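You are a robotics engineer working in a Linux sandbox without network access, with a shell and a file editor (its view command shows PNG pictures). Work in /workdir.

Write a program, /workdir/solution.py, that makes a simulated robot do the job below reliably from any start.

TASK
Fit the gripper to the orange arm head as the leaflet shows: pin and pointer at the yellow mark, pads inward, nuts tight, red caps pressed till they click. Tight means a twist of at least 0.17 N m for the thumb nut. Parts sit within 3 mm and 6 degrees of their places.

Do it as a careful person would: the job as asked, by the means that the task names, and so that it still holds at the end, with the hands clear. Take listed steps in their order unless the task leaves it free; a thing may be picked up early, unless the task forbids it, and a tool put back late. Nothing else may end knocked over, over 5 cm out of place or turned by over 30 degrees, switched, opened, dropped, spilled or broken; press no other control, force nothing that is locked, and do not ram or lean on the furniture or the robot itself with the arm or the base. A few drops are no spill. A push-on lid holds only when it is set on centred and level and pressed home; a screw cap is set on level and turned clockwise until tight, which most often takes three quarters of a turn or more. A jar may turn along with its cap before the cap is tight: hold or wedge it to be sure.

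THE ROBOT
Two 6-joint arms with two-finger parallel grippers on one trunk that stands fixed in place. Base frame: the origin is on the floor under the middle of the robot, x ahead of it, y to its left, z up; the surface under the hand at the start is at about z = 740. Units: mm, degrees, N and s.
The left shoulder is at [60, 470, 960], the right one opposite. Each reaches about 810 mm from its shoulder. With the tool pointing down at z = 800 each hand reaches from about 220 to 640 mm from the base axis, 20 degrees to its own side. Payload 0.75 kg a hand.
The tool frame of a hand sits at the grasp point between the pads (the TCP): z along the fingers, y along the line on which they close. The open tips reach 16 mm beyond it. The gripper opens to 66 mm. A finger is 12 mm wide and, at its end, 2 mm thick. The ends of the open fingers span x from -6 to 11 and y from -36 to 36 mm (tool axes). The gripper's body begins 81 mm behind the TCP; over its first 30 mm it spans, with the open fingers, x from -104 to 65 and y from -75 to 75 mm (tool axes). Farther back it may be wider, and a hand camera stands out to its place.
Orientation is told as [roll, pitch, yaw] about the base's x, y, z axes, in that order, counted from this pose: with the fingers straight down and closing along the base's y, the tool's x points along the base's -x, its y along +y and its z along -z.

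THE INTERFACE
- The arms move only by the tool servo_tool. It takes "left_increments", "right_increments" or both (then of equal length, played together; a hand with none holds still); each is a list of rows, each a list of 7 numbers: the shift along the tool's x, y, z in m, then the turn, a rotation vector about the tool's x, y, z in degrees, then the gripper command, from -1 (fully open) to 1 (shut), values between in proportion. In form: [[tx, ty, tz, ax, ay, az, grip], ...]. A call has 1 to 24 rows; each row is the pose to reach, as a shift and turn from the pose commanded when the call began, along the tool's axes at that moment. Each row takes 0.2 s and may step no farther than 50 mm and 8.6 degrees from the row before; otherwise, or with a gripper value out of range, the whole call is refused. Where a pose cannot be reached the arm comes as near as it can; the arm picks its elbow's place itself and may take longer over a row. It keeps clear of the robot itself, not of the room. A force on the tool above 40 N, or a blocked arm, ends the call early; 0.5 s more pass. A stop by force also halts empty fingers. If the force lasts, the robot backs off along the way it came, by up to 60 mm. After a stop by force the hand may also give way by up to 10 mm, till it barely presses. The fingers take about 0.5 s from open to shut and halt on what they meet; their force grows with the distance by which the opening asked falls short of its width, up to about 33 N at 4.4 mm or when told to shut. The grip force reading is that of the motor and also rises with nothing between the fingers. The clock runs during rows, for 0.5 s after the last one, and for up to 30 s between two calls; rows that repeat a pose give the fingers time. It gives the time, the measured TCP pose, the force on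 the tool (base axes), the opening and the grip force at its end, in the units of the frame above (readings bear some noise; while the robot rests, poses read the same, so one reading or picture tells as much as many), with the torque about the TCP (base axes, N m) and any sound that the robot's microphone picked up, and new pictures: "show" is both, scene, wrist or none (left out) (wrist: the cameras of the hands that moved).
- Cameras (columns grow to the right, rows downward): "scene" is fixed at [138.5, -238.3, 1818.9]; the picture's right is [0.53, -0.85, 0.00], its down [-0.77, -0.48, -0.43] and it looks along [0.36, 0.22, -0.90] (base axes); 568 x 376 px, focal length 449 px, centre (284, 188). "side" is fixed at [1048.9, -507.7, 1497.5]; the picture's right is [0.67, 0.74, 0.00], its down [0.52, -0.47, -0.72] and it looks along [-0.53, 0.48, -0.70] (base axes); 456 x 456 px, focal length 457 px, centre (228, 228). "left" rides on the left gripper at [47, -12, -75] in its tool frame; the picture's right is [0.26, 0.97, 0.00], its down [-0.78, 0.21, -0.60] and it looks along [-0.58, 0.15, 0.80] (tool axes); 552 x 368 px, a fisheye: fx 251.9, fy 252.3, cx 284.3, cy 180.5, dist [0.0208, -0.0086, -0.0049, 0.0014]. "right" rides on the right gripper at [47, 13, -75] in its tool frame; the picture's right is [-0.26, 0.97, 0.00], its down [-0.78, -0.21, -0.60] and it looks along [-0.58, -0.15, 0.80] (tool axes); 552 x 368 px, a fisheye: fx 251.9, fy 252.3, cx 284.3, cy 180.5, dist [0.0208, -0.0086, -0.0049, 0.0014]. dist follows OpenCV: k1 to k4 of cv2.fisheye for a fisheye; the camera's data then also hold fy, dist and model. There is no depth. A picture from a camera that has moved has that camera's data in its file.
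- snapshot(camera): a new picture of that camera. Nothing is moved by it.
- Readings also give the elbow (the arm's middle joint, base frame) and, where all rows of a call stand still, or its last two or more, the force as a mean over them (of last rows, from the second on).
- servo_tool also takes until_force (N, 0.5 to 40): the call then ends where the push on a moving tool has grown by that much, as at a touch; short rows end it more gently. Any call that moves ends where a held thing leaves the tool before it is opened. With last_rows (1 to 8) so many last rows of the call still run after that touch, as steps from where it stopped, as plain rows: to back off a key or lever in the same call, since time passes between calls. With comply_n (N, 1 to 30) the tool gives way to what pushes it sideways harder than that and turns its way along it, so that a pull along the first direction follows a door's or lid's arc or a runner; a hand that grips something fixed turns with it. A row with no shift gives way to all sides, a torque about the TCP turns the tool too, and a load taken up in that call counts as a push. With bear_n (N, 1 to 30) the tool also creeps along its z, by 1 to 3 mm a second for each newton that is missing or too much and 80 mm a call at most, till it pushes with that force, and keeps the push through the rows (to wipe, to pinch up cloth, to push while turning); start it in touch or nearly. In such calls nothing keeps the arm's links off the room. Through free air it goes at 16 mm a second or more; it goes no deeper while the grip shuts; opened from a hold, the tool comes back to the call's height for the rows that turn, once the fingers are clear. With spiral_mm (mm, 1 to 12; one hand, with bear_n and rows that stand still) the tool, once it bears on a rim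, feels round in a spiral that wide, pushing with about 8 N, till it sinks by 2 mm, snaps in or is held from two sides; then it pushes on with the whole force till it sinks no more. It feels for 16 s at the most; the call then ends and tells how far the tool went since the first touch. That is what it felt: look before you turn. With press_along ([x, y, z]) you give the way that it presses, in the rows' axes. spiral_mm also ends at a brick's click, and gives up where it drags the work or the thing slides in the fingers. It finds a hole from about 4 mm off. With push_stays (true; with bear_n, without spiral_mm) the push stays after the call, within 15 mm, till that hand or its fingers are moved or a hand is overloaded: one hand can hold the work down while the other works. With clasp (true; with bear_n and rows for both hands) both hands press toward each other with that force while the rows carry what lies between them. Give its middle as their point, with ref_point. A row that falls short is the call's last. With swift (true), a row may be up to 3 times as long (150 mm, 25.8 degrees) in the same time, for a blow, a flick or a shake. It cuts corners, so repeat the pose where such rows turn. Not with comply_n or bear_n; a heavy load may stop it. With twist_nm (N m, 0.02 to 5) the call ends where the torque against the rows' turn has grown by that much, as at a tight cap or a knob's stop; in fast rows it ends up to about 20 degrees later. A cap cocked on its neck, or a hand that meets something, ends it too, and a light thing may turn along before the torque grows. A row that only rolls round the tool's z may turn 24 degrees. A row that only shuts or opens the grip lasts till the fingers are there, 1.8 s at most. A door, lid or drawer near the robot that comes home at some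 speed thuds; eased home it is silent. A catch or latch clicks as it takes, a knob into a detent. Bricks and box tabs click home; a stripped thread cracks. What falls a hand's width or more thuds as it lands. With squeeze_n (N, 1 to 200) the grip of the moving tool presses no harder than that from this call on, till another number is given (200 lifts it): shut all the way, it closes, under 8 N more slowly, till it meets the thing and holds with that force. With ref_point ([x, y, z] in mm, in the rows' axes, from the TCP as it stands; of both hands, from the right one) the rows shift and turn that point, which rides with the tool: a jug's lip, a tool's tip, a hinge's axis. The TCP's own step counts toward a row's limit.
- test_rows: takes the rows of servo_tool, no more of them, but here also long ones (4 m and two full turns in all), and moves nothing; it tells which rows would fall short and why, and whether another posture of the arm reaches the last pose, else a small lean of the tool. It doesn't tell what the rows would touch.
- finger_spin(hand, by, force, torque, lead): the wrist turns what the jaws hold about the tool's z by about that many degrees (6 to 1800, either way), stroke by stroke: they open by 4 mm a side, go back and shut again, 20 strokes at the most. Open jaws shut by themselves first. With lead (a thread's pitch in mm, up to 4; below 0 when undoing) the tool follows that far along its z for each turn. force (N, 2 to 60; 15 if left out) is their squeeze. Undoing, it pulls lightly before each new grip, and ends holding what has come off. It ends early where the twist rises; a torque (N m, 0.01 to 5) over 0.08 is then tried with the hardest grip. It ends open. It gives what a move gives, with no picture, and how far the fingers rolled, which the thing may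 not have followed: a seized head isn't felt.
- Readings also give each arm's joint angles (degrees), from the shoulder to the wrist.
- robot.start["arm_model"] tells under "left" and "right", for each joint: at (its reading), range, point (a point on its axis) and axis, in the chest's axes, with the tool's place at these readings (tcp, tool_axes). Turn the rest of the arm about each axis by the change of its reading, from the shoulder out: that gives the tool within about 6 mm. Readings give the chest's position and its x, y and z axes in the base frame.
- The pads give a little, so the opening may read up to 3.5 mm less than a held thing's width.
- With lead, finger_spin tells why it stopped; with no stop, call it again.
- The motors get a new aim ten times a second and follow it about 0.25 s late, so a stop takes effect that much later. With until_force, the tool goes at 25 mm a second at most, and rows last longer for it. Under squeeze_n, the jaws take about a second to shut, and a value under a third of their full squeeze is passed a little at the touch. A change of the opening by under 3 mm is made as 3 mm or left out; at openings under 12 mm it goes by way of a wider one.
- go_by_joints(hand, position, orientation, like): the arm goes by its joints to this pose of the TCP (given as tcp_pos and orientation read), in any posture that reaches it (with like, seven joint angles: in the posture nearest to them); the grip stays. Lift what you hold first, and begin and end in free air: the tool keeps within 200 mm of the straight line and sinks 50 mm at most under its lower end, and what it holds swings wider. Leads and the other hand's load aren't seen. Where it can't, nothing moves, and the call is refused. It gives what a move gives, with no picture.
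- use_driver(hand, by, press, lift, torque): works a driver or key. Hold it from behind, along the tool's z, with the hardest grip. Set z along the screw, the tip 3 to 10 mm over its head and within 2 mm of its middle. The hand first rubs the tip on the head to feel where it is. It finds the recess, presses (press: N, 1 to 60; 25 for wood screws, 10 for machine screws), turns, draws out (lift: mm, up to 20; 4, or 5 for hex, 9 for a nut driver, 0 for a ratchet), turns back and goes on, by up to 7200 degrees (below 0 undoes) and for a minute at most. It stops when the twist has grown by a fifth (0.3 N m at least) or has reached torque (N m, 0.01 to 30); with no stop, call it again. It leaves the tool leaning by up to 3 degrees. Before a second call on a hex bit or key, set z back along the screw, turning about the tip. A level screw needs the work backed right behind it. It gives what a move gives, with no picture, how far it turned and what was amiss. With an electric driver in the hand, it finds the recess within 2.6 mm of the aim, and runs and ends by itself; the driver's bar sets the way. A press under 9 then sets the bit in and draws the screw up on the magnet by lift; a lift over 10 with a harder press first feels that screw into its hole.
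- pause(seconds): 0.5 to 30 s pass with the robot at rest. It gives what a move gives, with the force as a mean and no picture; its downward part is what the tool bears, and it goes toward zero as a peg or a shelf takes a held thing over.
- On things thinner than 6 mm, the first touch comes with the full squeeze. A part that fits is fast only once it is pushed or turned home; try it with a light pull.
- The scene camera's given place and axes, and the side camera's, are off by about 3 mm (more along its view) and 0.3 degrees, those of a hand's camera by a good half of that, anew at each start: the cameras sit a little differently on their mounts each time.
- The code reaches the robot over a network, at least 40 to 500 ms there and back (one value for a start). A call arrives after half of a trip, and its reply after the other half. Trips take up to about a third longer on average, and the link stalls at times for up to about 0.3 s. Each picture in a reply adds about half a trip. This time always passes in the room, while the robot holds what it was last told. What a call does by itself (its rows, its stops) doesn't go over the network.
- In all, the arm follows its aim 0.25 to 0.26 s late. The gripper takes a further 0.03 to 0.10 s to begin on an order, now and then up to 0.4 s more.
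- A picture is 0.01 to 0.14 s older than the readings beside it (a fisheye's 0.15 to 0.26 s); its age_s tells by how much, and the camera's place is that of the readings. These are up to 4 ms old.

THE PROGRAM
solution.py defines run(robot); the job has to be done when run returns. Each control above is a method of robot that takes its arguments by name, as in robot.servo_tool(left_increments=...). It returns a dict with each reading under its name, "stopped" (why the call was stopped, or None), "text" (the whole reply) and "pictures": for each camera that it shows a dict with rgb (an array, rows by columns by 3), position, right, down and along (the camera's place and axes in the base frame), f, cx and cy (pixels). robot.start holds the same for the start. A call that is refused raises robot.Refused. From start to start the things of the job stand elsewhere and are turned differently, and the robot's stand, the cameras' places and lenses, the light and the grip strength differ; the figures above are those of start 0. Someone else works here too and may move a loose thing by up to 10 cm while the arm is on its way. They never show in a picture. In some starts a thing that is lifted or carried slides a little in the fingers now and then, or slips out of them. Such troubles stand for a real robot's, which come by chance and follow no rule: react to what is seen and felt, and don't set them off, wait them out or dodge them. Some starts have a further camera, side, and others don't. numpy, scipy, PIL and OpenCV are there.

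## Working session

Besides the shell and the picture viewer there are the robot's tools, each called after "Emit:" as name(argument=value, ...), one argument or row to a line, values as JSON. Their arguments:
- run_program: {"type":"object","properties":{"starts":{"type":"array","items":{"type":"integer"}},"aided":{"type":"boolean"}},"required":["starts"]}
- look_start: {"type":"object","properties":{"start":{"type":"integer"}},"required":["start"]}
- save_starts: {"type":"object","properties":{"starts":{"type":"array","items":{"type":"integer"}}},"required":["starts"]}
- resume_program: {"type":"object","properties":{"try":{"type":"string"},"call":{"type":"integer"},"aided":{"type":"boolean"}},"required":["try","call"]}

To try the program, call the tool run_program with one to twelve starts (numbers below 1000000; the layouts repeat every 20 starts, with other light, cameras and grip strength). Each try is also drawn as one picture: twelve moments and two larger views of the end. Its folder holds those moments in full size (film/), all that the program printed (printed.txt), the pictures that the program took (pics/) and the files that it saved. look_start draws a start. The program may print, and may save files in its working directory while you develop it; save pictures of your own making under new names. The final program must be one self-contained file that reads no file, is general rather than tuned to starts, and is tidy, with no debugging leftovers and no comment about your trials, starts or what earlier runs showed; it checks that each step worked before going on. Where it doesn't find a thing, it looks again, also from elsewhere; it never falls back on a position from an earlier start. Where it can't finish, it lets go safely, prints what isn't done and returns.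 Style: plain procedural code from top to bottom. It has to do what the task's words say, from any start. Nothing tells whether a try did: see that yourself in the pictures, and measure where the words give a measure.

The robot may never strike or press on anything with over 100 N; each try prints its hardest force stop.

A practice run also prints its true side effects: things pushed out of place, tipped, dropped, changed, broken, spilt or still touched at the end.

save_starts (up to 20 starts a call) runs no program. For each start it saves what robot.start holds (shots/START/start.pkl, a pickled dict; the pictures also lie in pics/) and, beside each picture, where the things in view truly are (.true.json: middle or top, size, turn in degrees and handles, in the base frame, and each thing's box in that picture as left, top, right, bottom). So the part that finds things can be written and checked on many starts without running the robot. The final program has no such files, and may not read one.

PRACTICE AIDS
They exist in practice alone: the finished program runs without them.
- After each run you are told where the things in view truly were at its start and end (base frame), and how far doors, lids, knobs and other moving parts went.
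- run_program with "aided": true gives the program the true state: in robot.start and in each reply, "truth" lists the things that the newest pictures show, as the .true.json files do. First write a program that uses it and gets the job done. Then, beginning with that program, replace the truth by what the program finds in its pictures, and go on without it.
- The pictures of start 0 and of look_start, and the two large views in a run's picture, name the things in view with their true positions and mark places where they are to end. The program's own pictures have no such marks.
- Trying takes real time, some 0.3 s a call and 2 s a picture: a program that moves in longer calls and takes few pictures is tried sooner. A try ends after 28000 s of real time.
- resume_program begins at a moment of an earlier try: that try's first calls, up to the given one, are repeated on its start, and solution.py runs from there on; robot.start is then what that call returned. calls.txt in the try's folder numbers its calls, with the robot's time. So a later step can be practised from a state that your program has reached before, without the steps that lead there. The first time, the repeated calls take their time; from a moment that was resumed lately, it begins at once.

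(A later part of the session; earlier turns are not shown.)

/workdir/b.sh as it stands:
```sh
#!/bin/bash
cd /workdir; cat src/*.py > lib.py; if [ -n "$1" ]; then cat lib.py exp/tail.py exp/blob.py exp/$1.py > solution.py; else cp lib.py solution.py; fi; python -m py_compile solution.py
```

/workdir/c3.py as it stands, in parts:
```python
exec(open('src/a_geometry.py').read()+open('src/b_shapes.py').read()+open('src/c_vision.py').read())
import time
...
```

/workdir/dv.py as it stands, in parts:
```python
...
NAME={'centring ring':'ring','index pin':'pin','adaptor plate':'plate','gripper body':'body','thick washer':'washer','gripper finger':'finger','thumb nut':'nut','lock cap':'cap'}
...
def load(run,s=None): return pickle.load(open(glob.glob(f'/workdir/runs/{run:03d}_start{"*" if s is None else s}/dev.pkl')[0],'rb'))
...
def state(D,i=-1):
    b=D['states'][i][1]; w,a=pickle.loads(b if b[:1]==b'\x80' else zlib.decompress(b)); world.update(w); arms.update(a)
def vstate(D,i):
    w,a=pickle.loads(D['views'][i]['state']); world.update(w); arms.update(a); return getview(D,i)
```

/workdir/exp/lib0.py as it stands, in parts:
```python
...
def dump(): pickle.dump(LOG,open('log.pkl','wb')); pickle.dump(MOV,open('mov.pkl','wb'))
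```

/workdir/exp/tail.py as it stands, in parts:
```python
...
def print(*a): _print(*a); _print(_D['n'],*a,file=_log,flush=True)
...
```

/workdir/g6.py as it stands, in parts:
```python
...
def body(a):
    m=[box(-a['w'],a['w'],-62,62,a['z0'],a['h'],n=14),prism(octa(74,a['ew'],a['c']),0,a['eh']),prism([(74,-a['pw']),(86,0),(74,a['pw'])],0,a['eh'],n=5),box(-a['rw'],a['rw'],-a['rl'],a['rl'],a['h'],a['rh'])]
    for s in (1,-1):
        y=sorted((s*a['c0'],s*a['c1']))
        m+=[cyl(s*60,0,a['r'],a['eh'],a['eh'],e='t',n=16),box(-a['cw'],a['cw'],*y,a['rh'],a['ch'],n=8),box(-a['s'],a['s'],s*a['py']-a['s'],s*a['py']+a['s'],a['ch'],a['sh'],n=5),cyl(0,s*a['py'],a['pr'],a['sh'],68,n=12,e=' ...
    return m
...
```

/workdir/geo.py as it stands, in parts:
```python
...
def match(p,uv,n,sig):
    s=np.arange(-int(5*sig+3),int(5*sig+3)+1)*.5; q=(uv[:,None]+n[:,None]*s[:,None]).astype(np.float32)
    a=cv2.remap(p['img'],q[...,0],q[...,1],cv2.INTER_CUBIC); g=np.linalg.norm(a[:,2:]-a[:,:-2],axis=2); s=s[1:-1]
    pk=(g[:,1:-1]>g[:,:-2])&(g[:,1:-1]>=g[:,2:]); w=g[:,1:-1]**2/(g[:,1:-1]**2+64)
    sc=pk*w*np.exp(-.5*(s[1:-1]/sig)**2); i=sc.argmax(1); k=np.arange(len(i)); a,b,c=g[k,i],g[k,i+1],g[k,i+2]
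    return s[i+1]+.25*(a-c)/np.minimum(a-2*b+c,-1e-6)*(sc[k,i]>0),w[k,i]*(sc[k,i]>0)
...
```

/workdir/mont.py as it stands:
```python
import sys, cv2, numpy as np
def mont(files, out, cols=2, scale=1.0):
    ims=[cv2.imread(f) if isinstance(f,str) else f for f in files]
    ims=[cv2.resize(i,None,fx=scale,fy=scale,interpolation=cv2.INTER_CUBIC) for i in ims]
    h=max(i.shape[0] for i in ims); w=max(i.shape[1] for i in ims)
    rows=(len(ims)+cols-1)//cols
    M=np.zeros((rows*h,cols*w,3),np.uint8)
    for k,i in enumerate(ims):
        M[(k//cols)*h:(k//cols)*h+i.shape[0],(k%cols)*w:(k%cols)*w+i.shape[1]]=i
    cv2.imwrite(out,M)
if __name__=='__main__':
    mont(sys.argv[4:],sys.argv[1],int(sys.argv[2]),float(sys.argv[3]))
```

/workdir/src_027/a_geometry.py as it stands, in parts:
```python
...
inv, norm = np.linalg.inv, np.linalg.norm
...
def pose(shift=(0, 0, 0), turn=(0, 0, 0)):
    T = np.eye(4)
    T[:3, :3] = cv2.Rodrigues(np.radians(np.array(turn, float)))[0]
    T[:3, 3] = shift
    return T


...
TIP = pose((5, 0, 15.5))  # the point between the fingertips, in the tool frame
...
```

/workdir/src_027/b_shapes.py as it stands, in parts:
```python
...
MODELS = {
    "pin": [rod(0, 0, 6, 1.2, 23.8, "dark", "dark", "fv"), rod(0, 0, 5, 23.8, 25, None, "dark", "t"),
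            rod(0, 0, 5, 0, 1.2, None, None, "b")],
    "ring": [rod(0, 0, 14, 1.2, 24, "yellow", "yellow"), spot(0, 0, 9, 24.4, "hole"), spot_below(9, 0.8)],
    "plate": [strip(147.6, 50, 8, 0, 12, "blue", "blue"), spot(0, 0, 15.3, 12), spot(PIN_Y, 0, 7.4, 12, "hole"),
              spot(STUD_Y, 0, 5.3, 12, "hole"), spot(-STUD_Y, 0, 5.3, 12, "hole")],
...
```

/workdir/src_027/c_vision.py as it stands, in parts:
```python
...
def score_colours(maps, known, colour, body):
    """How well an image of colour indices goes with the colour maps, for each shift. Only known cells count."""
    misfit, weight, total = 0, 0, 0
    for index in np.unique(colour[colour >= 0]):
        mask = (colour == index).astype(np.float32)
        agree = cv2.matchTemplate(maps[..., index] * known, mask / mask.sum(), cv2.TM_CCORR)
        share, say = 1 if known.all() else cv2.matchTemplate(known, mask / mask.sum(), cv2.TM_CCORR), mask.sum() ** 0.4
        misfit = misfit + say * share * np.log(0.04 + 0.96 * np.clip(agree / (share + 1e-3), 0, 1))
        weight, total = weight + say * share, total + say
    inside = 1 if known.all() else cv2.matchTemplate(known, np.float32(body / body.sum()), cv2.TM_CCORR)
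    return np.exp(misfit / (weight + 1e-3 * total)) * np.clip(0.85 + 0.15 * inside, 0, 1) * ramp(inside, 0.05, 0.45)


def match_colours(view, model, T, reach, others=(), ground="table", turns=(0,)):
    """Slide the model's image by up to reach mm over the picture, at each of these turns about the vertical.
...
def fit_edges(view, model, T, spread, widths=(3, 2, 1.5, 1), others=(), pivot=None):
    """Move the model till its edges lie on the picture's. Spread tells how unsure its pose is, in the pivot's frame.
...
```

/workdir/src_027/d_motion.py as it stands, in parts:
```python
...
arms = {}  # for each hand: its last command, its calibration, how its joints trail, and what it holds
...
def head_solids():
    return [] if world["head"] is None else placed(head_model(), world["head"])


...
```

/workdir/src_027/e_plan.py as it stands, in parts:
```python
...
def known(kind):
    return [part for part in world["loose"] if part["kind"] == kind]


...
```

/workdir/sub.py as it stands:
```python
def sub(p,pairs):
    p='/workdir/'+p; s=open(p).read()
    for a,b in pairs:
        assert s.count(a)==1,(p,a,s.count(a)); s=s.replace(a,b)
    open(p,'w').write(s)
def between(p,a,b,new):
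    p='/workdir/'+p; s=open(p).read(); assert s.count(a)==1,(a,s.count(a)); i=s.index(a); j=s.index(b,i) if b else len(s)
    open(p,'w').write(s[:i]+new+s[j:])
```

```bash
cd /workdir && sed -n 290,530p src/f_job.py; cat exp/tail.py exp/full.py; cat dv.py; cat y9.py
```

```text
        push += 2 * (before - height < 1.5)
    return lower(hand, place, height, 0) < 4 and off_centre(hand, place) < 4.5


def insert(hand, seat):
    """Put the held part into its seat; a nut only onto its stud. Where it lands on the rim, lift it and try again nearby."""
    kind, world["clicked"] = arms[hand]["load"]["kind"], False
    for aim in [(0, 0)] * 3 + [(1, 0), (-1, 0), (0, 1), (0, -1), (0, 0), (-1.6, -1), (1.6, 1), (1.6, -1), (-1.6, 1)]:
        place = pose((*aim, 0)) @ align(hand, seat)
        if enter(hand, place) and (kind == "nut" or slide_home(hand, place)):
            return
        lower(hand, tool(hand) @ arms[hand]["load"]["pose"], DEPTH[kind] + HOVER - height_above(hand, place), 0)
    raise Trouble(f"the {kind} does not go into its seat")


# ---------------------------------------------------------------- turning a nut
# The tool leans, so it swings round the stud's axis, stroke by stroke. Once the nut is tight, the fingers slip over its
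# twelve corners, and the twist rises and falls every 30 degrees.

PITCH = 1.25
TIGHT = 0.17 + 0.11  # N m: the twist asked for, and what the joints' friction adds to the reading


def turn(hand, place, angle, push=0.0):
    """Swing the tool clockwise round the stud, following the thread. Gives the twist that it holds at the end."""
    T, axis = tool(hand), pose(place[:3, 3])
    poses = [axis @ pose((0, 0, -step * PITCH / 360), (0, 0, -step)) @ inv(axis) @ T for step in range(8, angle + 1, 8)]
    follow(hand, [backward(hand, within_reach(hand, T, 603)) for T in poses], False, push)
    return reading(hand, "torque")[2]


def start_thread(hand, place):
    """Give the held nut its first turn, and try it with a light pull. Tells whether it stays on its stud."""
    turn(hand, place, FIRST_TURN, 2)
    start = tool(hand)
    glide(hand, raised(start, 4), 2, free=False, push=-3)
    if (tool(hand) - start)[2, 3] > 2.5 and holding(hand):
        return False
    glide(hand, start, free=False)
    return True


def longest_stroke(hand, place):
    """The tool's yaws and its lean for the longest clockwise stroke that this hand can make on a nut."""
    heading = np.degrees(np.arctan2(*(place[:3, 3] - shoulder(hand))[1::-1]))
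    solids, shape, best = obstacles(), hand_points(34), ([], 0)
    for lean in (0, 8, 16, 24, 31, 38):
        yaws = []
        for yaw in np.arange(heading + 88, heading - 89, -8):
            T = tool_at(place[:3, 3] + [0, 0, 12], yaw, lean)
            yaws = yaws + [yaw] if strain(hand, raised(T, DEPTH["nut"])) < 6 and clearance(T, shape, solids) > 1.5 else []
            if len(yaws) > len(best[0]) + 2 * (lean > 16):
                best = (yaws, lean)
    return best


def tighten(seat):
    """Screw down the nut that stands on this stud till it takes the twist asked for."""
    strokes = {hand: longest_stroke(hand, world["head"] @ seat) for hand in HANDS}
    hand = max(HANDS, key=lambda hand: len(strokes[hand][0]))
    yaws, lean = strokes[hand]
    stroke = 8 * (len(yaws) - 1)
    if stroke < 40:
        raise Trouble("no hand can turn the nut")
    above = tool_at((world["head"] @ seat)[:3, 3] + [0, 0, 48], yaws[len(yaws) // 2], lean)
    grip(hand, 34, 1)
    travel(hand, above)
    score, nut, head = locate(look(hand), "nut", seat, (7, 3.5, 0))
    place, left = (head, np.clip((nut - seat)[2, 3], 0, 8)) if score > 0.55 else (world["head"], 7)
    place, way, tight = place @ seat, yaws[len(yaws) // 2::-1], False
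    glide(hand, tool_at(place[:3, 3] + [0, 0, 12 + left], way[0], lean), 5)
    while not tight and left > -4:
        poses = [tool_at(place[:3, 3] + [0, 0, 12 + max(left, 0)], yaw, lean) for yaw in way]
        follow(hand, [backward(hand, T) for T in poses])
        settle(hand, poses[-1], within=1.5, tries=2)
        grip(hand, 0, 3)
        if abs(reading(hand, "grip_width") - 23) > 3:
            break
        twists = [turn(hand, place, 8) for _ in range(4 if left < 2 else 0)]
        tight = max(twists, default=0) > TIGHT
        turn(hand, place, min(stroke - 8 * len(twists), 32 if tight else stroke), 2 if left > 6 else 0)
        grip(hand, 34, 2)
        left, way = left - stroke * PITCH / 360, yaws[::-1]
    grip(hand, 34, 1)
    glide(hand, raised(tool(hand), 40), 6)
    score, nut, _ = inspect(hand, "nut", seat, (0, 3.5, 7))
    if not tight or score < 0.55 or (nut - seat)[2, 3] > 2:
        raise Trouble("the nut is not tight")


# ---------------------------------------------------------------- pressing a cap

def press_cap(seat):
    """Press the cap that stands on this post with the shut fingertips, ever harder, till it clicks."""
    if world["clicked"]:
        return
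    place, solids = dict(pose=raised(world["head"] @ seat, -3), ground=None), [dict(s, margin=1.5) for s in head_solids()]
    ways = [dict(tool=tool_at((0, 0, 17), 0, lean) @ pose((-4.9, 0, 0)), width=0, lean=lean) for lean in range(12, 73, 6)]
    cost, stand, hand = min(((*best_stand(hand, "cap", place, way, solids), hand) for hand in HANDS for way in ways),
                            key=lambda option: option[0])
    if not np.isfinite(cost):
        raise Trouble("no hand can press the cap")
    wait = pose(standoff(stand, hand_points(0), solids) + [0, 0, 6]) @ stand
    grip(hand, 0, 3)
    travel(hand, wait)
    score, cap, head = locate(look(hand), "cap", seat, (1, 4, 7))
    if score > 0.55:
        stand = raised(head @ inv(world["head"]) @ stand, 3 + np.clip((cap - seat)[2, 3], 0, 8))
        glide(hand, raised(stand, 8), 5)
        settle(hand, raised(stand, 6), within=1.2, tries=3)
        glide(hand, stand, 2, free=False)
        for force in (6, 11, 16, 21, 25):
            if not world["clicked"]:
                follow(hand, [backward(hand, raised(stand, -1))] * 4, False, np.linspace(force - 4, force, 4))
        glide(hand, raised(stand, 8), 2)
        glide(hand, wait, 5)
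    score, cap, _ = inspect(hand, "cap", seat, (0, 4, 8))
    if not world["clicked"] or score < 0.55 or (cap - seat)[2, 3] > 3:
        raise Trouble("the cap has not clicked home")


# ---------------------------------------------------------------- the job

def check_seat(hand, kind, seat):
    """See that the part which this hand has just left sits in its seat; a nut only on its stud."""
    score, T, _ = inspect(hand, kind, seat, (7, 3.5) if kind == "nut" else np.arange(0, DEPTH[kind] + 2, 4))
    if score < 0.55:
        recover(hand, kind)
        raise Trouble(f"the {kind} does not show in its seat")
    if kind not in ("nut", "cap") and norm((T - seat)[:3, 3]) > 3.5:
        world["loose"].append(dict(kind=kind, pose=world["head"] @ T, ground=None, sure=1.0))
        raise Trouble(f"the {kind} is not down in its seat")


def bring(kind, seat):
    """Take a part of this kind to its seat, by way of other places if need be."""
    for world["detours"] in range(6):
        part, move = choose(kind, seat)
        hand, place = move["hand"], move["end"] @ inv(move["grasp"]["tool"])
        world["tried"].append((hand, move["grasp"]["lean"]))
        take(part, move)
        if move["ground"]:
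            set_down(hand, place, move["ground"])
            world["tried"].pop()
            continue
        try:
            insert(hand, inv(world["head"]) @ place)
        except Trouble:
            if holding(hand) or off_centre(hand, place) > 10:
                raise
        let_go(hand)
        return check_seat(hand, kind, seat)
    raise Trouble(f"the {kind} does not get to its seat")


def free_hands():
    """After a step that did not work: set down what the hands still hold, and look for what they have lost."""
    for hand in HANDS:
        load = arms[hand]["load"]
        if holding(hand):
            put_aside(hand)
        elif load:
            arms[hand]["load"] = None
            recover(hand, load["kind"])


def persist(step, *arguments, tries=3):
    """Do a step, and do it again where it does not work."""
    for attempt in range(1, tries + 1):
        try:
            free_hands()
            return step(*arguments)
        except (Trouble, world["robot"].Refused) as trouble:
            if attempt == tries:
                raise Trouble(trouble)
            print(f"Trying again: {trouble}")


def begin(robot):
    world.update(robot=robot, reading=robot.start, greens={}, head=None, fitted=[], loose=[], fallen=set(), walls=[],
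                 searches=1, clicked=False)
    for hand in HANDS:
        mount = pose((47.15, -12.5 * SIDE[hand], -75.4), twist(inv(read_pose(hand)) @ camera_pose(robot.start["pictures"][hand]))[3:])
        arms[hand] = {"given mount": mount, "mount": mount, "offsets": np.zeros(6), "load": None, "opening": 66.0}
    for hand in HANDS:
        take_over(hand)


def survey():
    """Find the head, calibrate both arms on it, and map the table and the parts."""
    views = [look("scene")]
    score, head = find_head(views[0])
    for hand in HANDS:
        if score < 0.5:
            score, head = best_of([(score, head)] + [find_head(view) for view in overview(hand, 1)])
    if score < 0.5:
        raise Trouble("the arm head was not found")
    world.update(head=head, sightings=[], calibration=np.r_[head[:3, 3], yaw_of(head), np.zeros(24)])
    world["first guess"] = world["calibration"].copy()
    for hand in HANDS:
        calibrate(hand)
        views += overview(hand, 0)
    world["table"], world["walls"] = map_table(views, head_solids())
    for view in views[1:]:
        note_parts(view)


def fit_part(kind, seat):
    world["tried"] = []
    persist(bring, kind, seat, tries=7)
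    if kind in ("nut", "cap"):
        persist(tighten if kind == "nut" else press_cap, seat)
    world["fitted"].append((kind, seat))


def withdraw(hand):
    """Set down what this hand holds, and take it to its rest."""
    if holding(hand):
        put_aside(hand)
    arms[hand]["load"] = None
    park(hand)


def run(robot):
    begin(robot)
    try:
        persist(survey)
        for kind, seat in STEPS:
            fit_part(kind, seat)
    except Trouble as trouble:
        print(f"Not done: {', '.join(kinds_left())} ({trouble})")
    for hand in HANDS:
        try:
            withdraw(hand)
        except (Trouble, robot.Refused) as trouble:
            print(f"The {hand} hand is not at its rest ({trouble})")


# ======== development wrapper ========
import pickle as _pk, time as _tm, traceback as _tb, base64 as _b64, zlib as _zl
np.set_printoptions(precision=2,suppress=True,linewidth=200)
_D=dict(calls=[],fits=[],views=[],states=[],n=0,ev=[]); _T={}; _log=open('log.txt','w'); _print=print
def print(*a): _print(*a); _print(_D['n'],*a,file=_log,flush=True)
def _say(*a): _print(' %d'%_D['n'],*a,file=_log,flush=True)
_NAME={'centring ring':'ring','index pin':'pin','adaptor plate':'plate','gripper body':'body','thick washer':'washer','gripper finger':'finger','thumb nut':'nut','lock cap':'cap'}
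_ask=ask
def ask(control,**k):
    r=_ask(control,**k); _D['n']+=1
    _D['calls'].append((control,k,{a:b for a,b in r.items() if a!='pictures'}))
    if 'out of reach' in r.get('text',''): _say('  [short]',r['text'][r['text'].index('out of reach')+45:].split('\n')[0][:130])
    if r.get('stopped'): _say('  [st]',r['stopped'][:110])
    if r.get('heard'): _say('  [heard]',r['heard'])
    return r
_look=look
def look(c):
    v=_look(c); v['id']=len(_D['views']); _D['views'].append(dict({k:x for k,x in v.items() if k not in('maps','smooth')},cam=c,call=_D['n'],green=np.median(world['greens'].get(c,[np.array([117.,150,122])]),0),truth=_D['calls'][-1][2].get('truth'),state=_pack())); return v
def _pack(): return _pk.dumps(({k:v for k,v in world.items() if k not in('robot','reading','walls','table','sightings','greens')},arms))
def _state():
    w={k:v for k,v in world.items() if k not in('robot','reading')}; _D['states'].append((_D['n'],_zl.compress(_pk.dumps((w,arms)))))
def _restore(robot,blob):
    w,a=_pk.loads(_zl.decompress(_b64.b64decode(blob))); world.update(w,robot=robot,reading=robot.start,clicked=False); arms.update(a); _D['n']=_N0; _D['calls'].append(('start',{},{k:x for k,x in robot.start.items() if k!='pictures'}))
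def _truth(kind=None):
    for c in _D['calls'][::-1]:
        if c[2].get('truth'): return [(_NAME[t['name']],t['centre'],t['yaw'],t['tilt'],t['foot_top_z'][0]) for t in c[2]['truth'] if t['name'] in _NAME and kind in (None,_NAME[t['name']])]
    return []
def _tr(kind,T):
    ts=_truth(kind)
    if not ts: return ''
    t=min(ts,key=lambda t:norm(np.array(t[1])-T[:3,3])); return 'TRUE %s y%d t%d'%(' '.join('%d'%x for x in t[1]),t[2],t[3])
def _guard(f,robot):
    try: f(robot)
    except Exception: print(_tb.format_exc()[-1200:])
    _pk.dump(_D,open('dev.pkl','wb')); print('calls',_D['n'],'views',len(_D['views']),'cpu %.0f'%_tm.process_time(),'time',world['reading']['time'],'settle',np.mean(_D.get('settles',[0]),0))
def _f(x):
    if isinstance(x,np.ndarray) and x.shape==(4,4): return '<%.1f %.1f %.1f y%.1f t%.1f>'%(*x[:3,3],yaw_of(x),tilt_of(x))
    if isinstance(x,(tuple,list)): return ' '.join(map(_f,x))
    if isinstance(x,np.ndarray): return str(np.round(x,1))
    return '%.2f'%x if isinstance(x,float) else str(x)[:40]
def _trace(name,fmt):
    f=globals()[name]
    def g(*a,**k):
        r=f(*a,**k); t=fmt(r,*a)
        if t is not None: _say(name,t)
        return r
    globals()[name]=g
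_fe=fit_edges
def fit_edges(*a,**k):
    r=_fe(*a,**k); _T.setdefault('f',[]).append(r[0]); return r
_trace('choose',lambda r,*a:'==== %s %s %s lean%d cost%.1f %s t%.0f'%(a[0],_f(r[0]['pose']),r[1]['hand'],r[1]['grasp']['lean'],r[1]['cost'],'RELAY'+_f(r[1]['end']@inv(r[1]['grasp']['tool'])) if r[1]['ground'] else '',world['reading']['time']))
_ml=measure_load
def measure_load(h,v):
    a=arms[h]['load']['pose']; _T['f']=[]; r=_ml(h,v); L=arms[h]['load']; T=v['tool']@L['pose']
    _say('load v%d f%.2f (tight %.2f wide %.2f)'%(v['id'],r,_T['f'][0],max(_T['f'][1:])),_f(twist(inv(TIP)@L['pose']@inv(a)@TIP)),'w%.1f'%reading(h,'grip_width'),'t%.1f'%tilt_of(T),_tr(L['kind'],T)); return r
_trace('measure_head',lambda r,v,seat,*a:'f%.2f '%_T['f'][-1]+_f(difference(r@seat,world['head']@seat)))
_lw=lower
_trace('lower',lambda r,h,p,z,*a:'%.1f %s -> %.1f xy%s'%(z,a,r,_f((inv(p)@tool(h)@arms[h]['load']['pose'])[:2,3])))
_mc=match_colours
def match_colours(*a,**k):
    r=_mc(*a,**k); _T.setdefault('c',[]).append(r[0]); _T['c']=_T['c'][-20:]; return r
_lo=locate
def locate(v,k,near,heights=(0,)):
    r=_lo(v,k,near,heights); n=len(heights); _say('locate v%d %.2f '%(v['id'],r[0])+_f(twist(inv(near)@r[1])[:3]),'e',np.round(_T['f'][-n:][:4],2),'c',np.round(_T['c'][-n:][:4],2),_tr(k,r[2]@r[1])); return r
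_trace('enter',lambda r,h,p:str(r)+' '+_tr(arms[h]['load']['kind'],p))
_trace('start_thread',lambda r,h,p:str(r))
_trace('turn',lambda r,h,p,a,*b:'%d Mz%.2f w%.1f %s'%(a,r,reading(h,'grip_width'),_tr('nut',p)))
_trace('longest_stroke',lambda r,h,p:'%s %d lean %d'%(h,8*len(r[0])-8,r[1]))
_trace('sight_head',lambda r,h,v:'%s %s f%.2f'%(h,r,_T['f'][-1])+_f(world['head']))
_trace('tell_rest',lambda r,vs,k,*a:_f(r)+_tr(k,r[1]) if len(vs)>1 else None)
_trace('find_head',lambda r,*a:_f(r))
_trace('note_parts',lambda r,v:'v%d '%v['id']+' '.join('%s%.2f(%d,%d%s)'%(p['kind'][:2],p['sure'],*p['pose'][:2,3],'' if p['pose'][2,2]>.9 and p['ground']=='table' else ' t%d %s'%(tilt_of(p['pose']),p['ground'])) for p in world['loose'] if p.get('fresh')))
_mp=measure_part
def measure_part(v,k,T,o,g='table'):
    r=_mp(v,k,T,o,g)
    if _sys._getframe(1).f_code.co_name in('measure_loose',): _say('part v%d %.2f'%(v['id'],r[0]),_f(difference(r[1],T)),_tr(k,T))
    return r
import sys as _sys
def _txt(r): return ' | '.join(l for l in r['text'].split('\n') if not l.startswith(('left_','right_','time','chest','left joints','right joints','stopped')))[:300].replace('tool went since the first touch','')
def _q(h,i):
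    w=world['reading']; world['reading']=[c[2] for c in _D['calls'] if 'left_tcp_pos' in c[2]][i]; q=read_joints(h); world['reading']=w; return q
_se=settle
def settle(h,g,*a,**k):
    n=_D['n']; r=_se(h,g,*a,**k); _D.setdefault('settles',[]).append((_D['n']-n,r)); return r
_fo=follow
def follow(h,path,free=True,push=0.0,**k):
    r=_fo(h,path,free,push,**k)
    if _sys._getframe(1).f_code.co_name=='press_cap': _say('press',np.max(push),_f(difference(tool(h)@TIP,forward(h,path[-1])@TIP)),'F',_f(reading(h,'ft_force')),_tr('cap',tool(h)@TIP))
    return r
_li=lift
def lift(h,z):
    a=tool(h); k=arms[h]['load']['kind']; _li(h,z)
    if k=='body': _say('lift over%.1f -> %.1f'%(overload(h,a,k),overload(h,tool(h),k)),_f((tool(h)-a)[:3,3]))
_fp=fit_part
def fit_part(kind,seat): _state(); _fp(kind,seat)
_run=run
def run(robot): _guard(_run,robot)
exec(open('/workdir/lib.py').read())
import zlib,pickle,glob,sys,time
from mont import mont
np.set_printoptions(precision=2,suppress=True,linewidth=200)
NAME={'centring ring':'ring','index pin':'pin','adaptor plate':'plate','gripper body':'body','thick washer':'washer','gripper finger':'finger','thumb nut':'nut','lock cap':'cap'}
def tpose(t):
    k=NAME[t['name']]; return k,upright(*t['centre'][:2],t['foot_top_z'][0],t['yaw'])@pose({'body':(-6,0,0),'finger':(0,8,0)}.get(k,(0,0,0)))
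def load(run,s=None): return pickle.load(open(glob.glob(f'/workdir/runs/{run:03d}_start{"*" if s is None else s}/dev.pkl')[0],'rb'))
def getview(D,i):
    v=D['views'][i]; w=make_view(v['lens'],v['pose'],v['green']); w.update({k:x for k,x in v.items()}); return w
def draw(v,model,T,others=(),im=None,s=1,col=(255,0,255),o=(0,0),sp=3):
    eye=carried(inv(T),v['pose'][:3,3]); P,_=edge_points(model,eye,sp*norm(eye)/v['lens']['f']); R=P-eye
    ok=(cast(model,eye,R)[0]>1-.5/norm(R,axis=1))&shown(v,carried(T,P),others); uv=pixels_of(v,carried(T,P[ok]))
    if im is not None:
        for u in (uv-o+.5)*s-.5: cv2.circle(im,tuple((u*16).astype(int)),14 if s<2 else 18,col,-1,cv2.LINE_AA,4)
    return uv
def overlay(v,items,size=440,pad=20,txt=''):
    uv=np.concatenate([draw(v,*it) for it in items]); H,W=v['smooth'].shape[:2]
    if len(uv)==0 or pad>300: lo,hi=np.zeros(2,int),np.array([W,H])
    else: lo=np.maximum(uv.min(0)-pad,0).astype(int); hi=np.minimum(uv.max(0)+pad,(W,H)).astype(int)
    s=size/(hi-lo).max(); im=cv2.resize(np.clip(v['lens']['rgb'][lo[1]:hi[1],lo[0]:hi[0]]*(np.array([117,150,122])/v['green']),0,255).astype(np.uint8)[...,::-1],None,fx=s,fy=s,interpolation=cv2.INTER_CUBIC)
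    for it,c in zip(items,[(255,0,255),(255,255,0),(0,255,255)]*9): draw(v,*it[:2],it[2] if len(it)>2 else (),im,s,c,lo)
    if v['jaws']: im=im[::-1,::-1].copy()
    cv2.putText(im,txt,(3,14),0,.5,(0,0,0),3); cv2.putText(im,txt,(3,14),0,.5,(255,255,255),1); return im
def state(D,i=-1):
    b=D['states'][i][1]; w,a=pickle.loads(b if b[:1]==b'\x80' else zlib.decompress(b)); world.update(w); arms.update(a)
def vstate(D,i):
    w,a=pickle.loads(D['views'][i]['state']); world.update(w); arms.update(a); return getview(D,i)
from dv import *
ims=[]
for a in sys.argv[1:]:
    r,s,i=map(int,a.split(':')); D=load(r,s); state(D); v=vstate(D,i); h=v['cam']; L=arms[h]['load']; T0=v['tool']@L['pose']
    ims.append(overlay(v,[(MODELS[L['kind']],T0),(head_model(),world['head'])],780,pad=400,txt='%d v%d lean %d'%(s,i,L['lean'])))
mont(ims,'view/a.png',2)
```

```bash
cd /workdir && grep -n "==== finger" runs/027_start159/log.txt; awk '/==== finger/{c++} c>=2' runs/027_start159/log.txt | cut -c1-220 | head -90; ls runs | tail -30
```

```text
247: 546 choose ==== finger <544.6 -266.2 740.0 y-125.8 t0.0> right lean54 cost9.9  t1129
286: 622 choose ==== finger <648.9 -185.2 740.1 y-52.4 t0.0> right lean24 cost12.0 RELAY<334.0 131.9 740.0 y-30.0 t0.0> t1292
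295: 661 choose ==== finger <332.9 131.9 739.6 y-29.5 t0.0> left lean42 cost9.4  t1393
 622 choose ==== finger <648.9 -185.2 740.1 y-52.4 t0.0> right lean24 cost12.0 RELAY<334.0 131.9 740.0 y-30.0 t0.0> t1292
 626 part v89 0.92 [ 0.3 -0.1 -0.3  0.  -0.  -0.5] TRUE 640 -185 767 y-52 t0
 635 load v90 f0.74 (tight 0.74 wide 0.78) [-0.9  0.4 -0.5  0.1 -0.  -0.1] w23.1 t0.5 TRUE 641 -188 795 y-52 t0
 639 load v91 f0.76 (tight 0.76 wide 0.77) [ 2.1  0.3 -0.1 -0.2  0.1  0.1] w23.1 t0.1 TRUE 322 125 787 y-30 t2
 642 lower 6.0 () -> 5.4 xy[ 1.1 -2.5]
 643 lower -1.0 (1.5,) -> 0.3 xy[-0.3  1.7]
 646 part v92 0.89 [-0.2  1.8 -0.6  0.  -0.   0.7] TRUE 325 128 767 y-29 t0
 651 note_parts v93 fi0.75(333,131)
 661 tell_rest 0.88 <332.9 131.9 739.6 y-29.5 t0.0>TRUE 325 128 767 y-29 t0
 661 choose ==== finger <332.9 131.9 739.6 y-29.5 t0.0> left lean42 cost9.4  t1393
 664 part v97 0.90 [ 0.4  0.7  0.2  0.   0.  -0.7] TRUE 325 128 767 y-29 t0
 672 load v98 f0.75 (tight 0.75 wide 0.78) [-0.3  0.8 -0.7 -0.  -0.   0.1] w23.1 t0.7 TRUE 325 130 796 y-29 t1
 676   [heard] thud
 678 load v99 f0.73 (tight 0.57 wide 0.73) [ 0.8 -0.  -1.6  0.4 -4.3 -0.1] w23.1 t2.9 TRUE 523 21 940 y-89 t1
 678 measure_head f0.86 [-0.4  0.1  0.4  0.2  0.1  0. ]
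 682 load v100 f0.72 (tight 0.72 wide 0.75) [ 0.1  0.  -0.   0.  -0.  -0. ] w23.1 t0.3 TRUE 524 20 954 y-90 t1
 682 measure_head f0.93 [-0.2 -0.1  0.5  0.1  0.1 -0.1]
 683 lower 24.0 () -> 25.0 xy[-0.5 -1.6]
 684 lower 24.0 () -> 21.6 xy[-2.2 -1.2]
 685 lower 19.0 (2.5,) -> 13.7 xy[-1.8 -1.4]
 685 enter True TRUE 524 21 940 y-90 t2
 686 lower 4.7 (2,) -> 1.8 xy[-0.1  0.1]
 687 lower -1.0 (np.int64(2),) -> 1.0 xy[ 0.7 -0. ]
 688 lower 1.0 (0,) -> 0.7 xy[0.8 0. ]
 691 measure_head f0.87 [-0.2 -0.3  0.4  0.   0.  -0. ]
 691 locate v101 0.87 [0.  0.  0.3] e [0.87 0.58 0.59 0.49] c [1.   0.89 0.88 0.8 ] TRUE 526 19 927 y-90 t0
 701 tell_rest 0.50 <405.9 33.8 773.6 y-178.6 t81.6>TRUE 526 19 927 y-90 t0
701 Trying again: no hand can take and fit the finger
 711 tell_rest 0.47 <406.1 34.7 773.7 y-178.8 t81.6>TRUE 526 19 927 y-90 t0
711 Trying again: no hand can take and fit the finger
 721 tell_rest 0.46 <405.7 35.1 773.8 y-178.9 t81.6>TRUE 526 19 927 y-90 t0
721 Trying again: no hand can take and fit the finger
 731 tell_rest 0.45 <407.7 30.6 773.7 y-170.1 t81.6>TRUE 526 19 927 y-90 t0
731 Trying again: no hand can take and fit the finger
 741 tell_rest 0.46 <406.9 24.5 773.7 y-175.3 t81.6>TRUE 526 19 927 y-90 t0
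741 Trying again: no hand can take and fit the finger
 751 tell_rest 0.47 <405.9 33.0 773.8 y-178.7 t81.6>TRUE 526 19 927 y-90 t0
751 Trying again: no hand can take and fit the finger
 761 tell_rest 0.45 <406.1 35.0 773.7 y-178.8 t81.6>TRUE 526 19 927 y-90 t0
761 Not done: finger, cap, cap (no hand can take and fit the finger)
763 calls 763 views 123 cpu 231 time 1645.7 settle [1.01 1.09]
023_start108
023_start109
023_start111
023_start114
024_start81
025_start123
025_start125
025_start127
025_start131
025_start132
025_start133
025_start134
025_start135
025_start136
025_start137
025_start138
025_start139
026_start18
027_start140
027_start144
027_start145
027_start150
027_start151
027_start152
027_start153
027_start155
027_start156
027_start157
027_start158
027_start159
```

```bash
cd /workdir && export OMP_NUM_THREADS=1 && python y9.py 27:159:73 27:159:74 27:159:75 27:159:76; cat x7.py
```

```text
from dv import *
ims=[]
for a in sys.argv[1:]:
    r,s,i=map(int,a.split(':')); D=load(r,s); state(D); v=vstate(D,i); h=v['cam']; L=arms[h]['load']; T0=v['tool']@L['pose']
    world['reading']=[c[2] for c in D['calls'][:v['call']] if 'left_tcp_pos' in c[2]][-1]
    f=measure_load(h,v); T=v['tool']@L['pose']
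    ims.append(overlay(v,[(MODELS[L['kind']],T),(MODELS[L['kind']],T0)],400,pad=25,txt='%d v%d f%.2f lean %d'%(s,i,f,L['lean'])))
mont(ims,'view/a.png',4)
```

```bash
cd /workdir && sed -n 247,286p runs/027_start159/log.txt | cut -c1-200
```

```text
 546 choose ==== finger <544.6 -266.2 740.0 y-125.8 t0.0> right lean54 cost9.9  t1129
 550 part v72 0.84 [-0.1 -1.4  0.4  0.  -0.   1.4] TRUE 536 -258 767 y-124 t0
 559 load v73 f0.82 (tight 0.82 wide 0.83) [-0.4  0.4  0.4  0.  -0.   0.4] w23.1 t0.4 TRUE 535 -259 795 y-124 t0
 565 load v74 f0.69 (tight 0.69 wide 0.71) [-0.2 -0.1 -0.4  0.   0.   0.3] w23.1 t0.3 TRUE 521 23 950 y-90 t5
 565 measure_head f0.72 [ 0.4 -0.9 -0.6  0.1 -0.1 -0.1]
 569 load v75 f0.62 (tight 0.62 wide 0.75) [-0.1  0.  -0.2  0.   0.   0.3] w23.1 t0.2 TRUE 526 18 941 y-90 t5
 569 measure_head f0.71 [ 0.2 -0.3 -0.3  0.1 -0.1  0. ]
 572 lower 24.0 () -> 31.3 xy[-4.4 -1.7]
 573 lower 24.0 () -> 31.2 xy[-4.6 -1.7]
 574 lower 24.0 () -> 30.1 xy[-4.7 -2.4]
 575 lower 19.0 (2.5,) -> 17.2 xy[-10.9 -13.9]
 576 lower 15.7 (4,) -> -1.6 xy[-10.  -23.2]
 576 enter False TRUE 508 31 936 y-91 t51
 577 lower 29.6 (0,) -> 13.5 xy[ 0.2 -4.8]
 581 load v76 f0.70 (tight 0.34 wide 0.70) [ 0.6  0.6 -1.6 -1.4 12.6  1.6] w23.2 t13.2 TRUE 533 20 967 y-92 t51
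 581 measure_head f0.92 [ 0.2 -0.4 -0.3  0.1 -0.1 -0. ]
 584 load v77 f0.63 (tight 0.42 wide 0.63) [ 5.   0.8  0.9 -1.2  5.   1.3] w23.2 t5.7 TRUE 534 19 970 y-92 t64
 584 measure_head f0.89 [ 0.6 -0.9  0.   0.1 -0.  -0.3]
 586 load v78 f0.68 (tight 0.46 wide 0.68) [ 1.   0.4 -2.4 -0.2 -7.7  1.4] w23.2 t7.0 TRUE 536 19 982 y-93 t69
 586 measure_head f0.87 [-0.2 -0.7 -0.6  0.  -0.   0. ]
 589 load v79 f0.62 (tight 0.62 wide 0.66) [ 0.7 -0.6 -0.1 -0.   0.   0.5] w23.2 t1.6 TRUE 537 18 975 y-91 t63
 589 measure_head f0.90 [-0.2 -0.8  0.3  0.  -0.1 -0.2]
 591 lower 24.0 () -> 23.4 xy[ 0.4 -0.6]
 592 lower 19.0 (2.5,) -> 8.5 xy[ 2.1 -2.3]
 592 enter True TRUE 536 16 957 y-92 t62
 593 lower -0.5 (2,) -> -9.4 xy[ 2.5 -2.4]
 594 lower -9.4 (0,) -> -9.9 xy[ 2.4 -1.3]
 597 measure_head f0.87 [ 0.7 -0.5 -0.7 -0.1 -0.  -0.2]
 597 locate v80 0.42 [-0.2 -0.   0.9] e [0.42 0.33 0.41 0.43] c [0.76 0.66 0.53 0.44] TRUE 546 8 932 y-126 t28
 600 measure_head f0.78 [ 0.1  0.1 -0.5  0.1 -0.1  0. ]
 600 locate v81 0.13 [ 0.  -0.   3.4] e [0.19 0.25 0.26 0.26] c [0.32 0.31 0.31 0.31] TRUE 546 8 932 y-126 t28
 603 measure_head f0.82 [-0.1  0.6  0.2 -0.1 -0.1 -0.1]
 603 locate v82 0.07 [-0.   0.   0.1] e [0.18 0.18 0.15 0.13] c [0.21 0.21 0.24 0.25] TRUE 546 8 932 y-126 t28
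 607 measure_head f0.77 [ 0.4 -0.3 -0.6 -0.1 -0.   0. ]
 607 locate v83 0.36 [-0.2  0.   8.9] e [0.34 0.3  0.41 0.39] c [0.87 0.8  0.6  0.56] TRUE 546 8 932 y-126 t28
 610 note_parts v84 fi0.75(647,-183) ca0.73(538,-133) fi0.35(391,50 t0 dark)
610 Trying again: the finger does not show in its seat
 613 note_parts v85 fi0.76(648,-185)
 622 tell_rest 0.84 <648.9 -185.2 740.1 y-52.4 t0.0>TRUE 640 -185 767 y-52 t0
 622 choose ==== finger <648.9 -185.2 740.1 y-52.4 t0.0> right lean24 cost12.0 RELAY<334.0 131.9 740.0 y-30.0 t0.0> t1292
```

View /workdir/view/a.png

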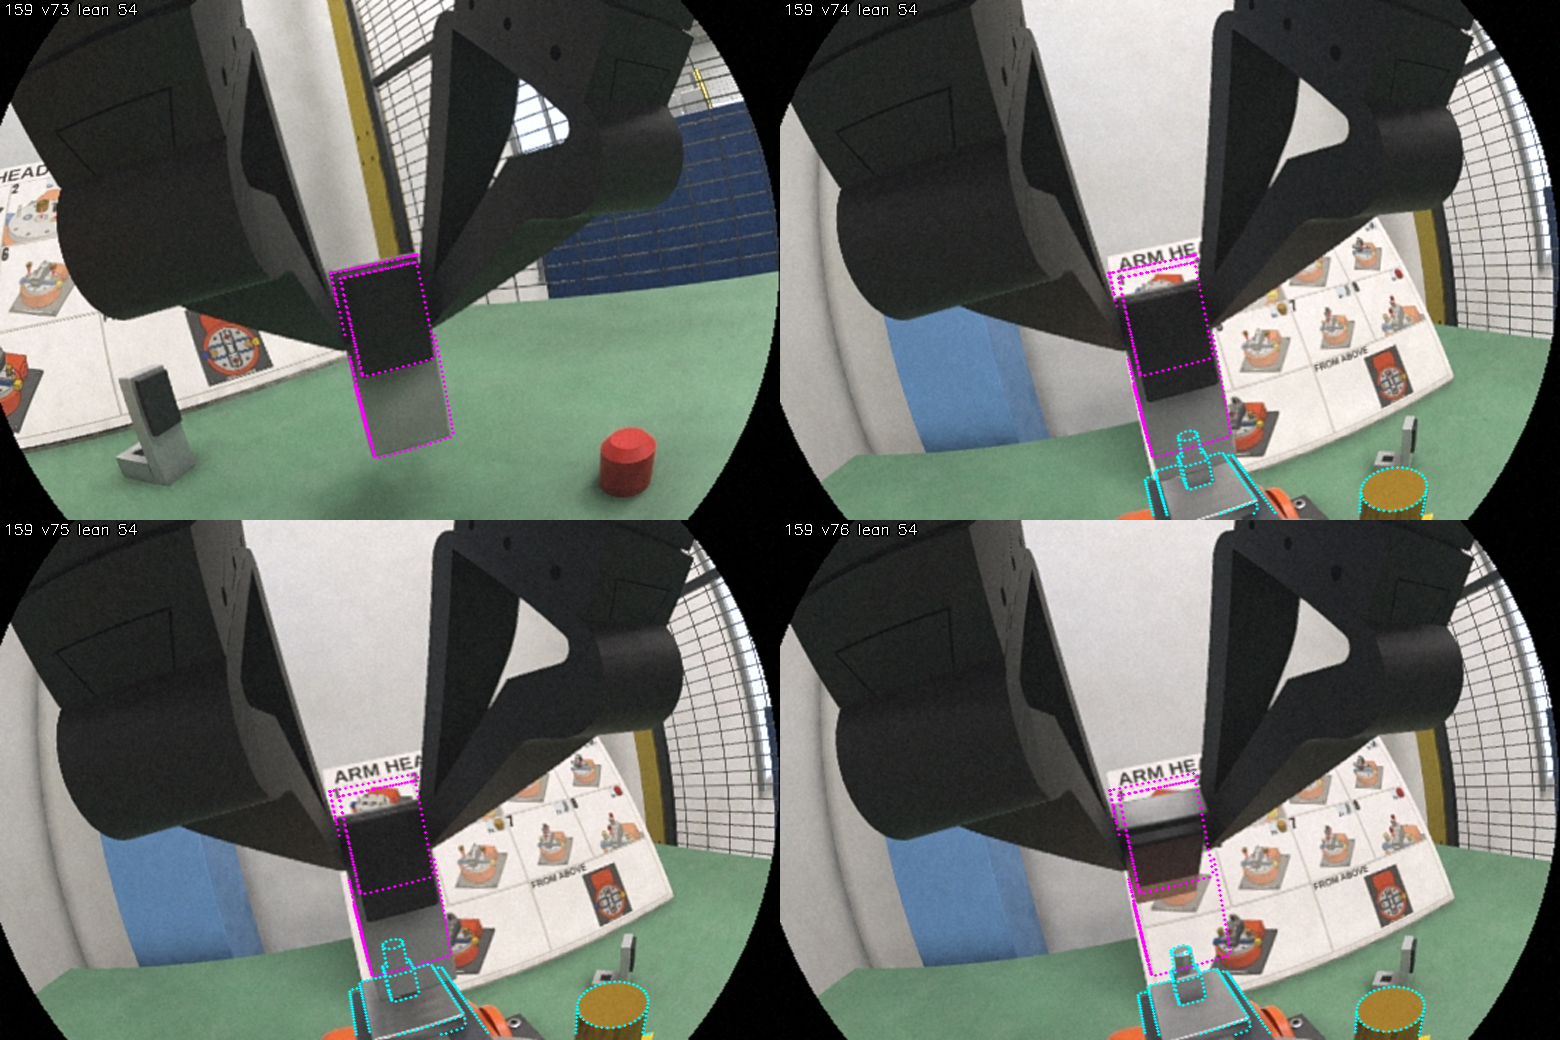

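```bash
cd /workdir && cat > z1.py <<'E'
from dv import *
import re
half=int(sys.argv[1]); out=[]
ds=sorted(glob.glob('runs/025_*')+glob.glob('runs/027_*'))[half::2]
for d in ds:
    r,s=int(d[5:8]),int(d.split('start')[1]); D=load(r,s); state(D)
    for l in open(d+'/log.txt'):
        m=re.match(r' *\d+ load v(\d+)',l)
        if not m: continue
        i=int(m[1]); v=vstate(D,i); h=v['cam']; L=arms[h]['load']; kind=L['kind']; model=MODELS[kind]
        T=v['tool']@L['pose']; tip=v['tool']@TIP; others=head_solids()
        down=-v['tool'][2,:3]*[1,0,1]; down/=norm(down)
        t0=time.time()
        def ev(start,spread,widths):
            f,F,_=fit_edges(v,model,start,spread,widths,others,tip)
            return f,match_colours(v,model,F,0.5,others,None)[0],F
        res=[((0,0,0),*ev(T,(1,1,1,.2,.2,.3),(4,3,2,1.5,1,1)))]
        starts=[(*(down*k)[[0,2]],t) for k in (0,4,8,12) for t in (0,-7,7)]+[(0,0,t) for t in(-16,16,-28,28,-42,42)]+[(-4,0,0),(4,0,0),(0,-5,0)]
        for x,z,t in starts: res.append(((x,z,t),*ev(tip@pose((x,0,z),(0,t,0))@inv(tip)@T,(3,1,3,1,6,1),(5,3,2,1.5,1))))
        tr=[t for t in (v['truth'] or []) if NAME.get(t['name'])==kind]
        tr=min(tr,key=lambda t:norm(np.array(t['centre'])-T[:3,3])) if tr else None
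        out.append(dict(r=r,s=s,i=i,kind=kind,lean=L['lean'],T=T,tip=tip,res=res,truth=tr,down=down,dt=time.time()-t0))
    print(d,len(out),flush=True)
pickle.dump(out,open('slide%d.pkl'%half,'wb'))
E
export OMP_NUM_THREADS=1; (python z1.py 0 > z1a.txt 2>&1 &) ; timeout 570 python z1.py 1 > z1b.txt 2>&1; tail -n 3 z1a.txt z1b.txt
```

```text
==> z1a.txt <==
runs/025_start123 31

==> z1b.txt <==
  File "<string>", line 465, in match_colours
  File "<string>", line 438, in score_colours
ZeroDivisionError: float division by zero
```

```bash
cd /workdir && pkill -f z1.py; python - <<'E'
from sub import *
sub('src/c_vision.py',[("    misfit, weight, total = 0, 0, 0\n","    misfit, weight, total = np.full(np.subtract(known.shape, body.shape) + 1, -1e-3), 1e-3, 0\n")])
E
./b.sh full; export OMP_NUM_THREADS=1; (python z1.py 0 > z1a.txt 2>&1 &) ; timeout 570 python z1.py 1 > z1b.txt 2>&1; tail -n 3 z1a.txt z1b.txt
```

```text
==> z1a.txt <==
runs/027_start153 292
runs/027_start156 320
runs/027_start158 351

==> z1b.txt <==
runs/027_start155 358
runs/027_start157 386
runs/027_start159 418
```

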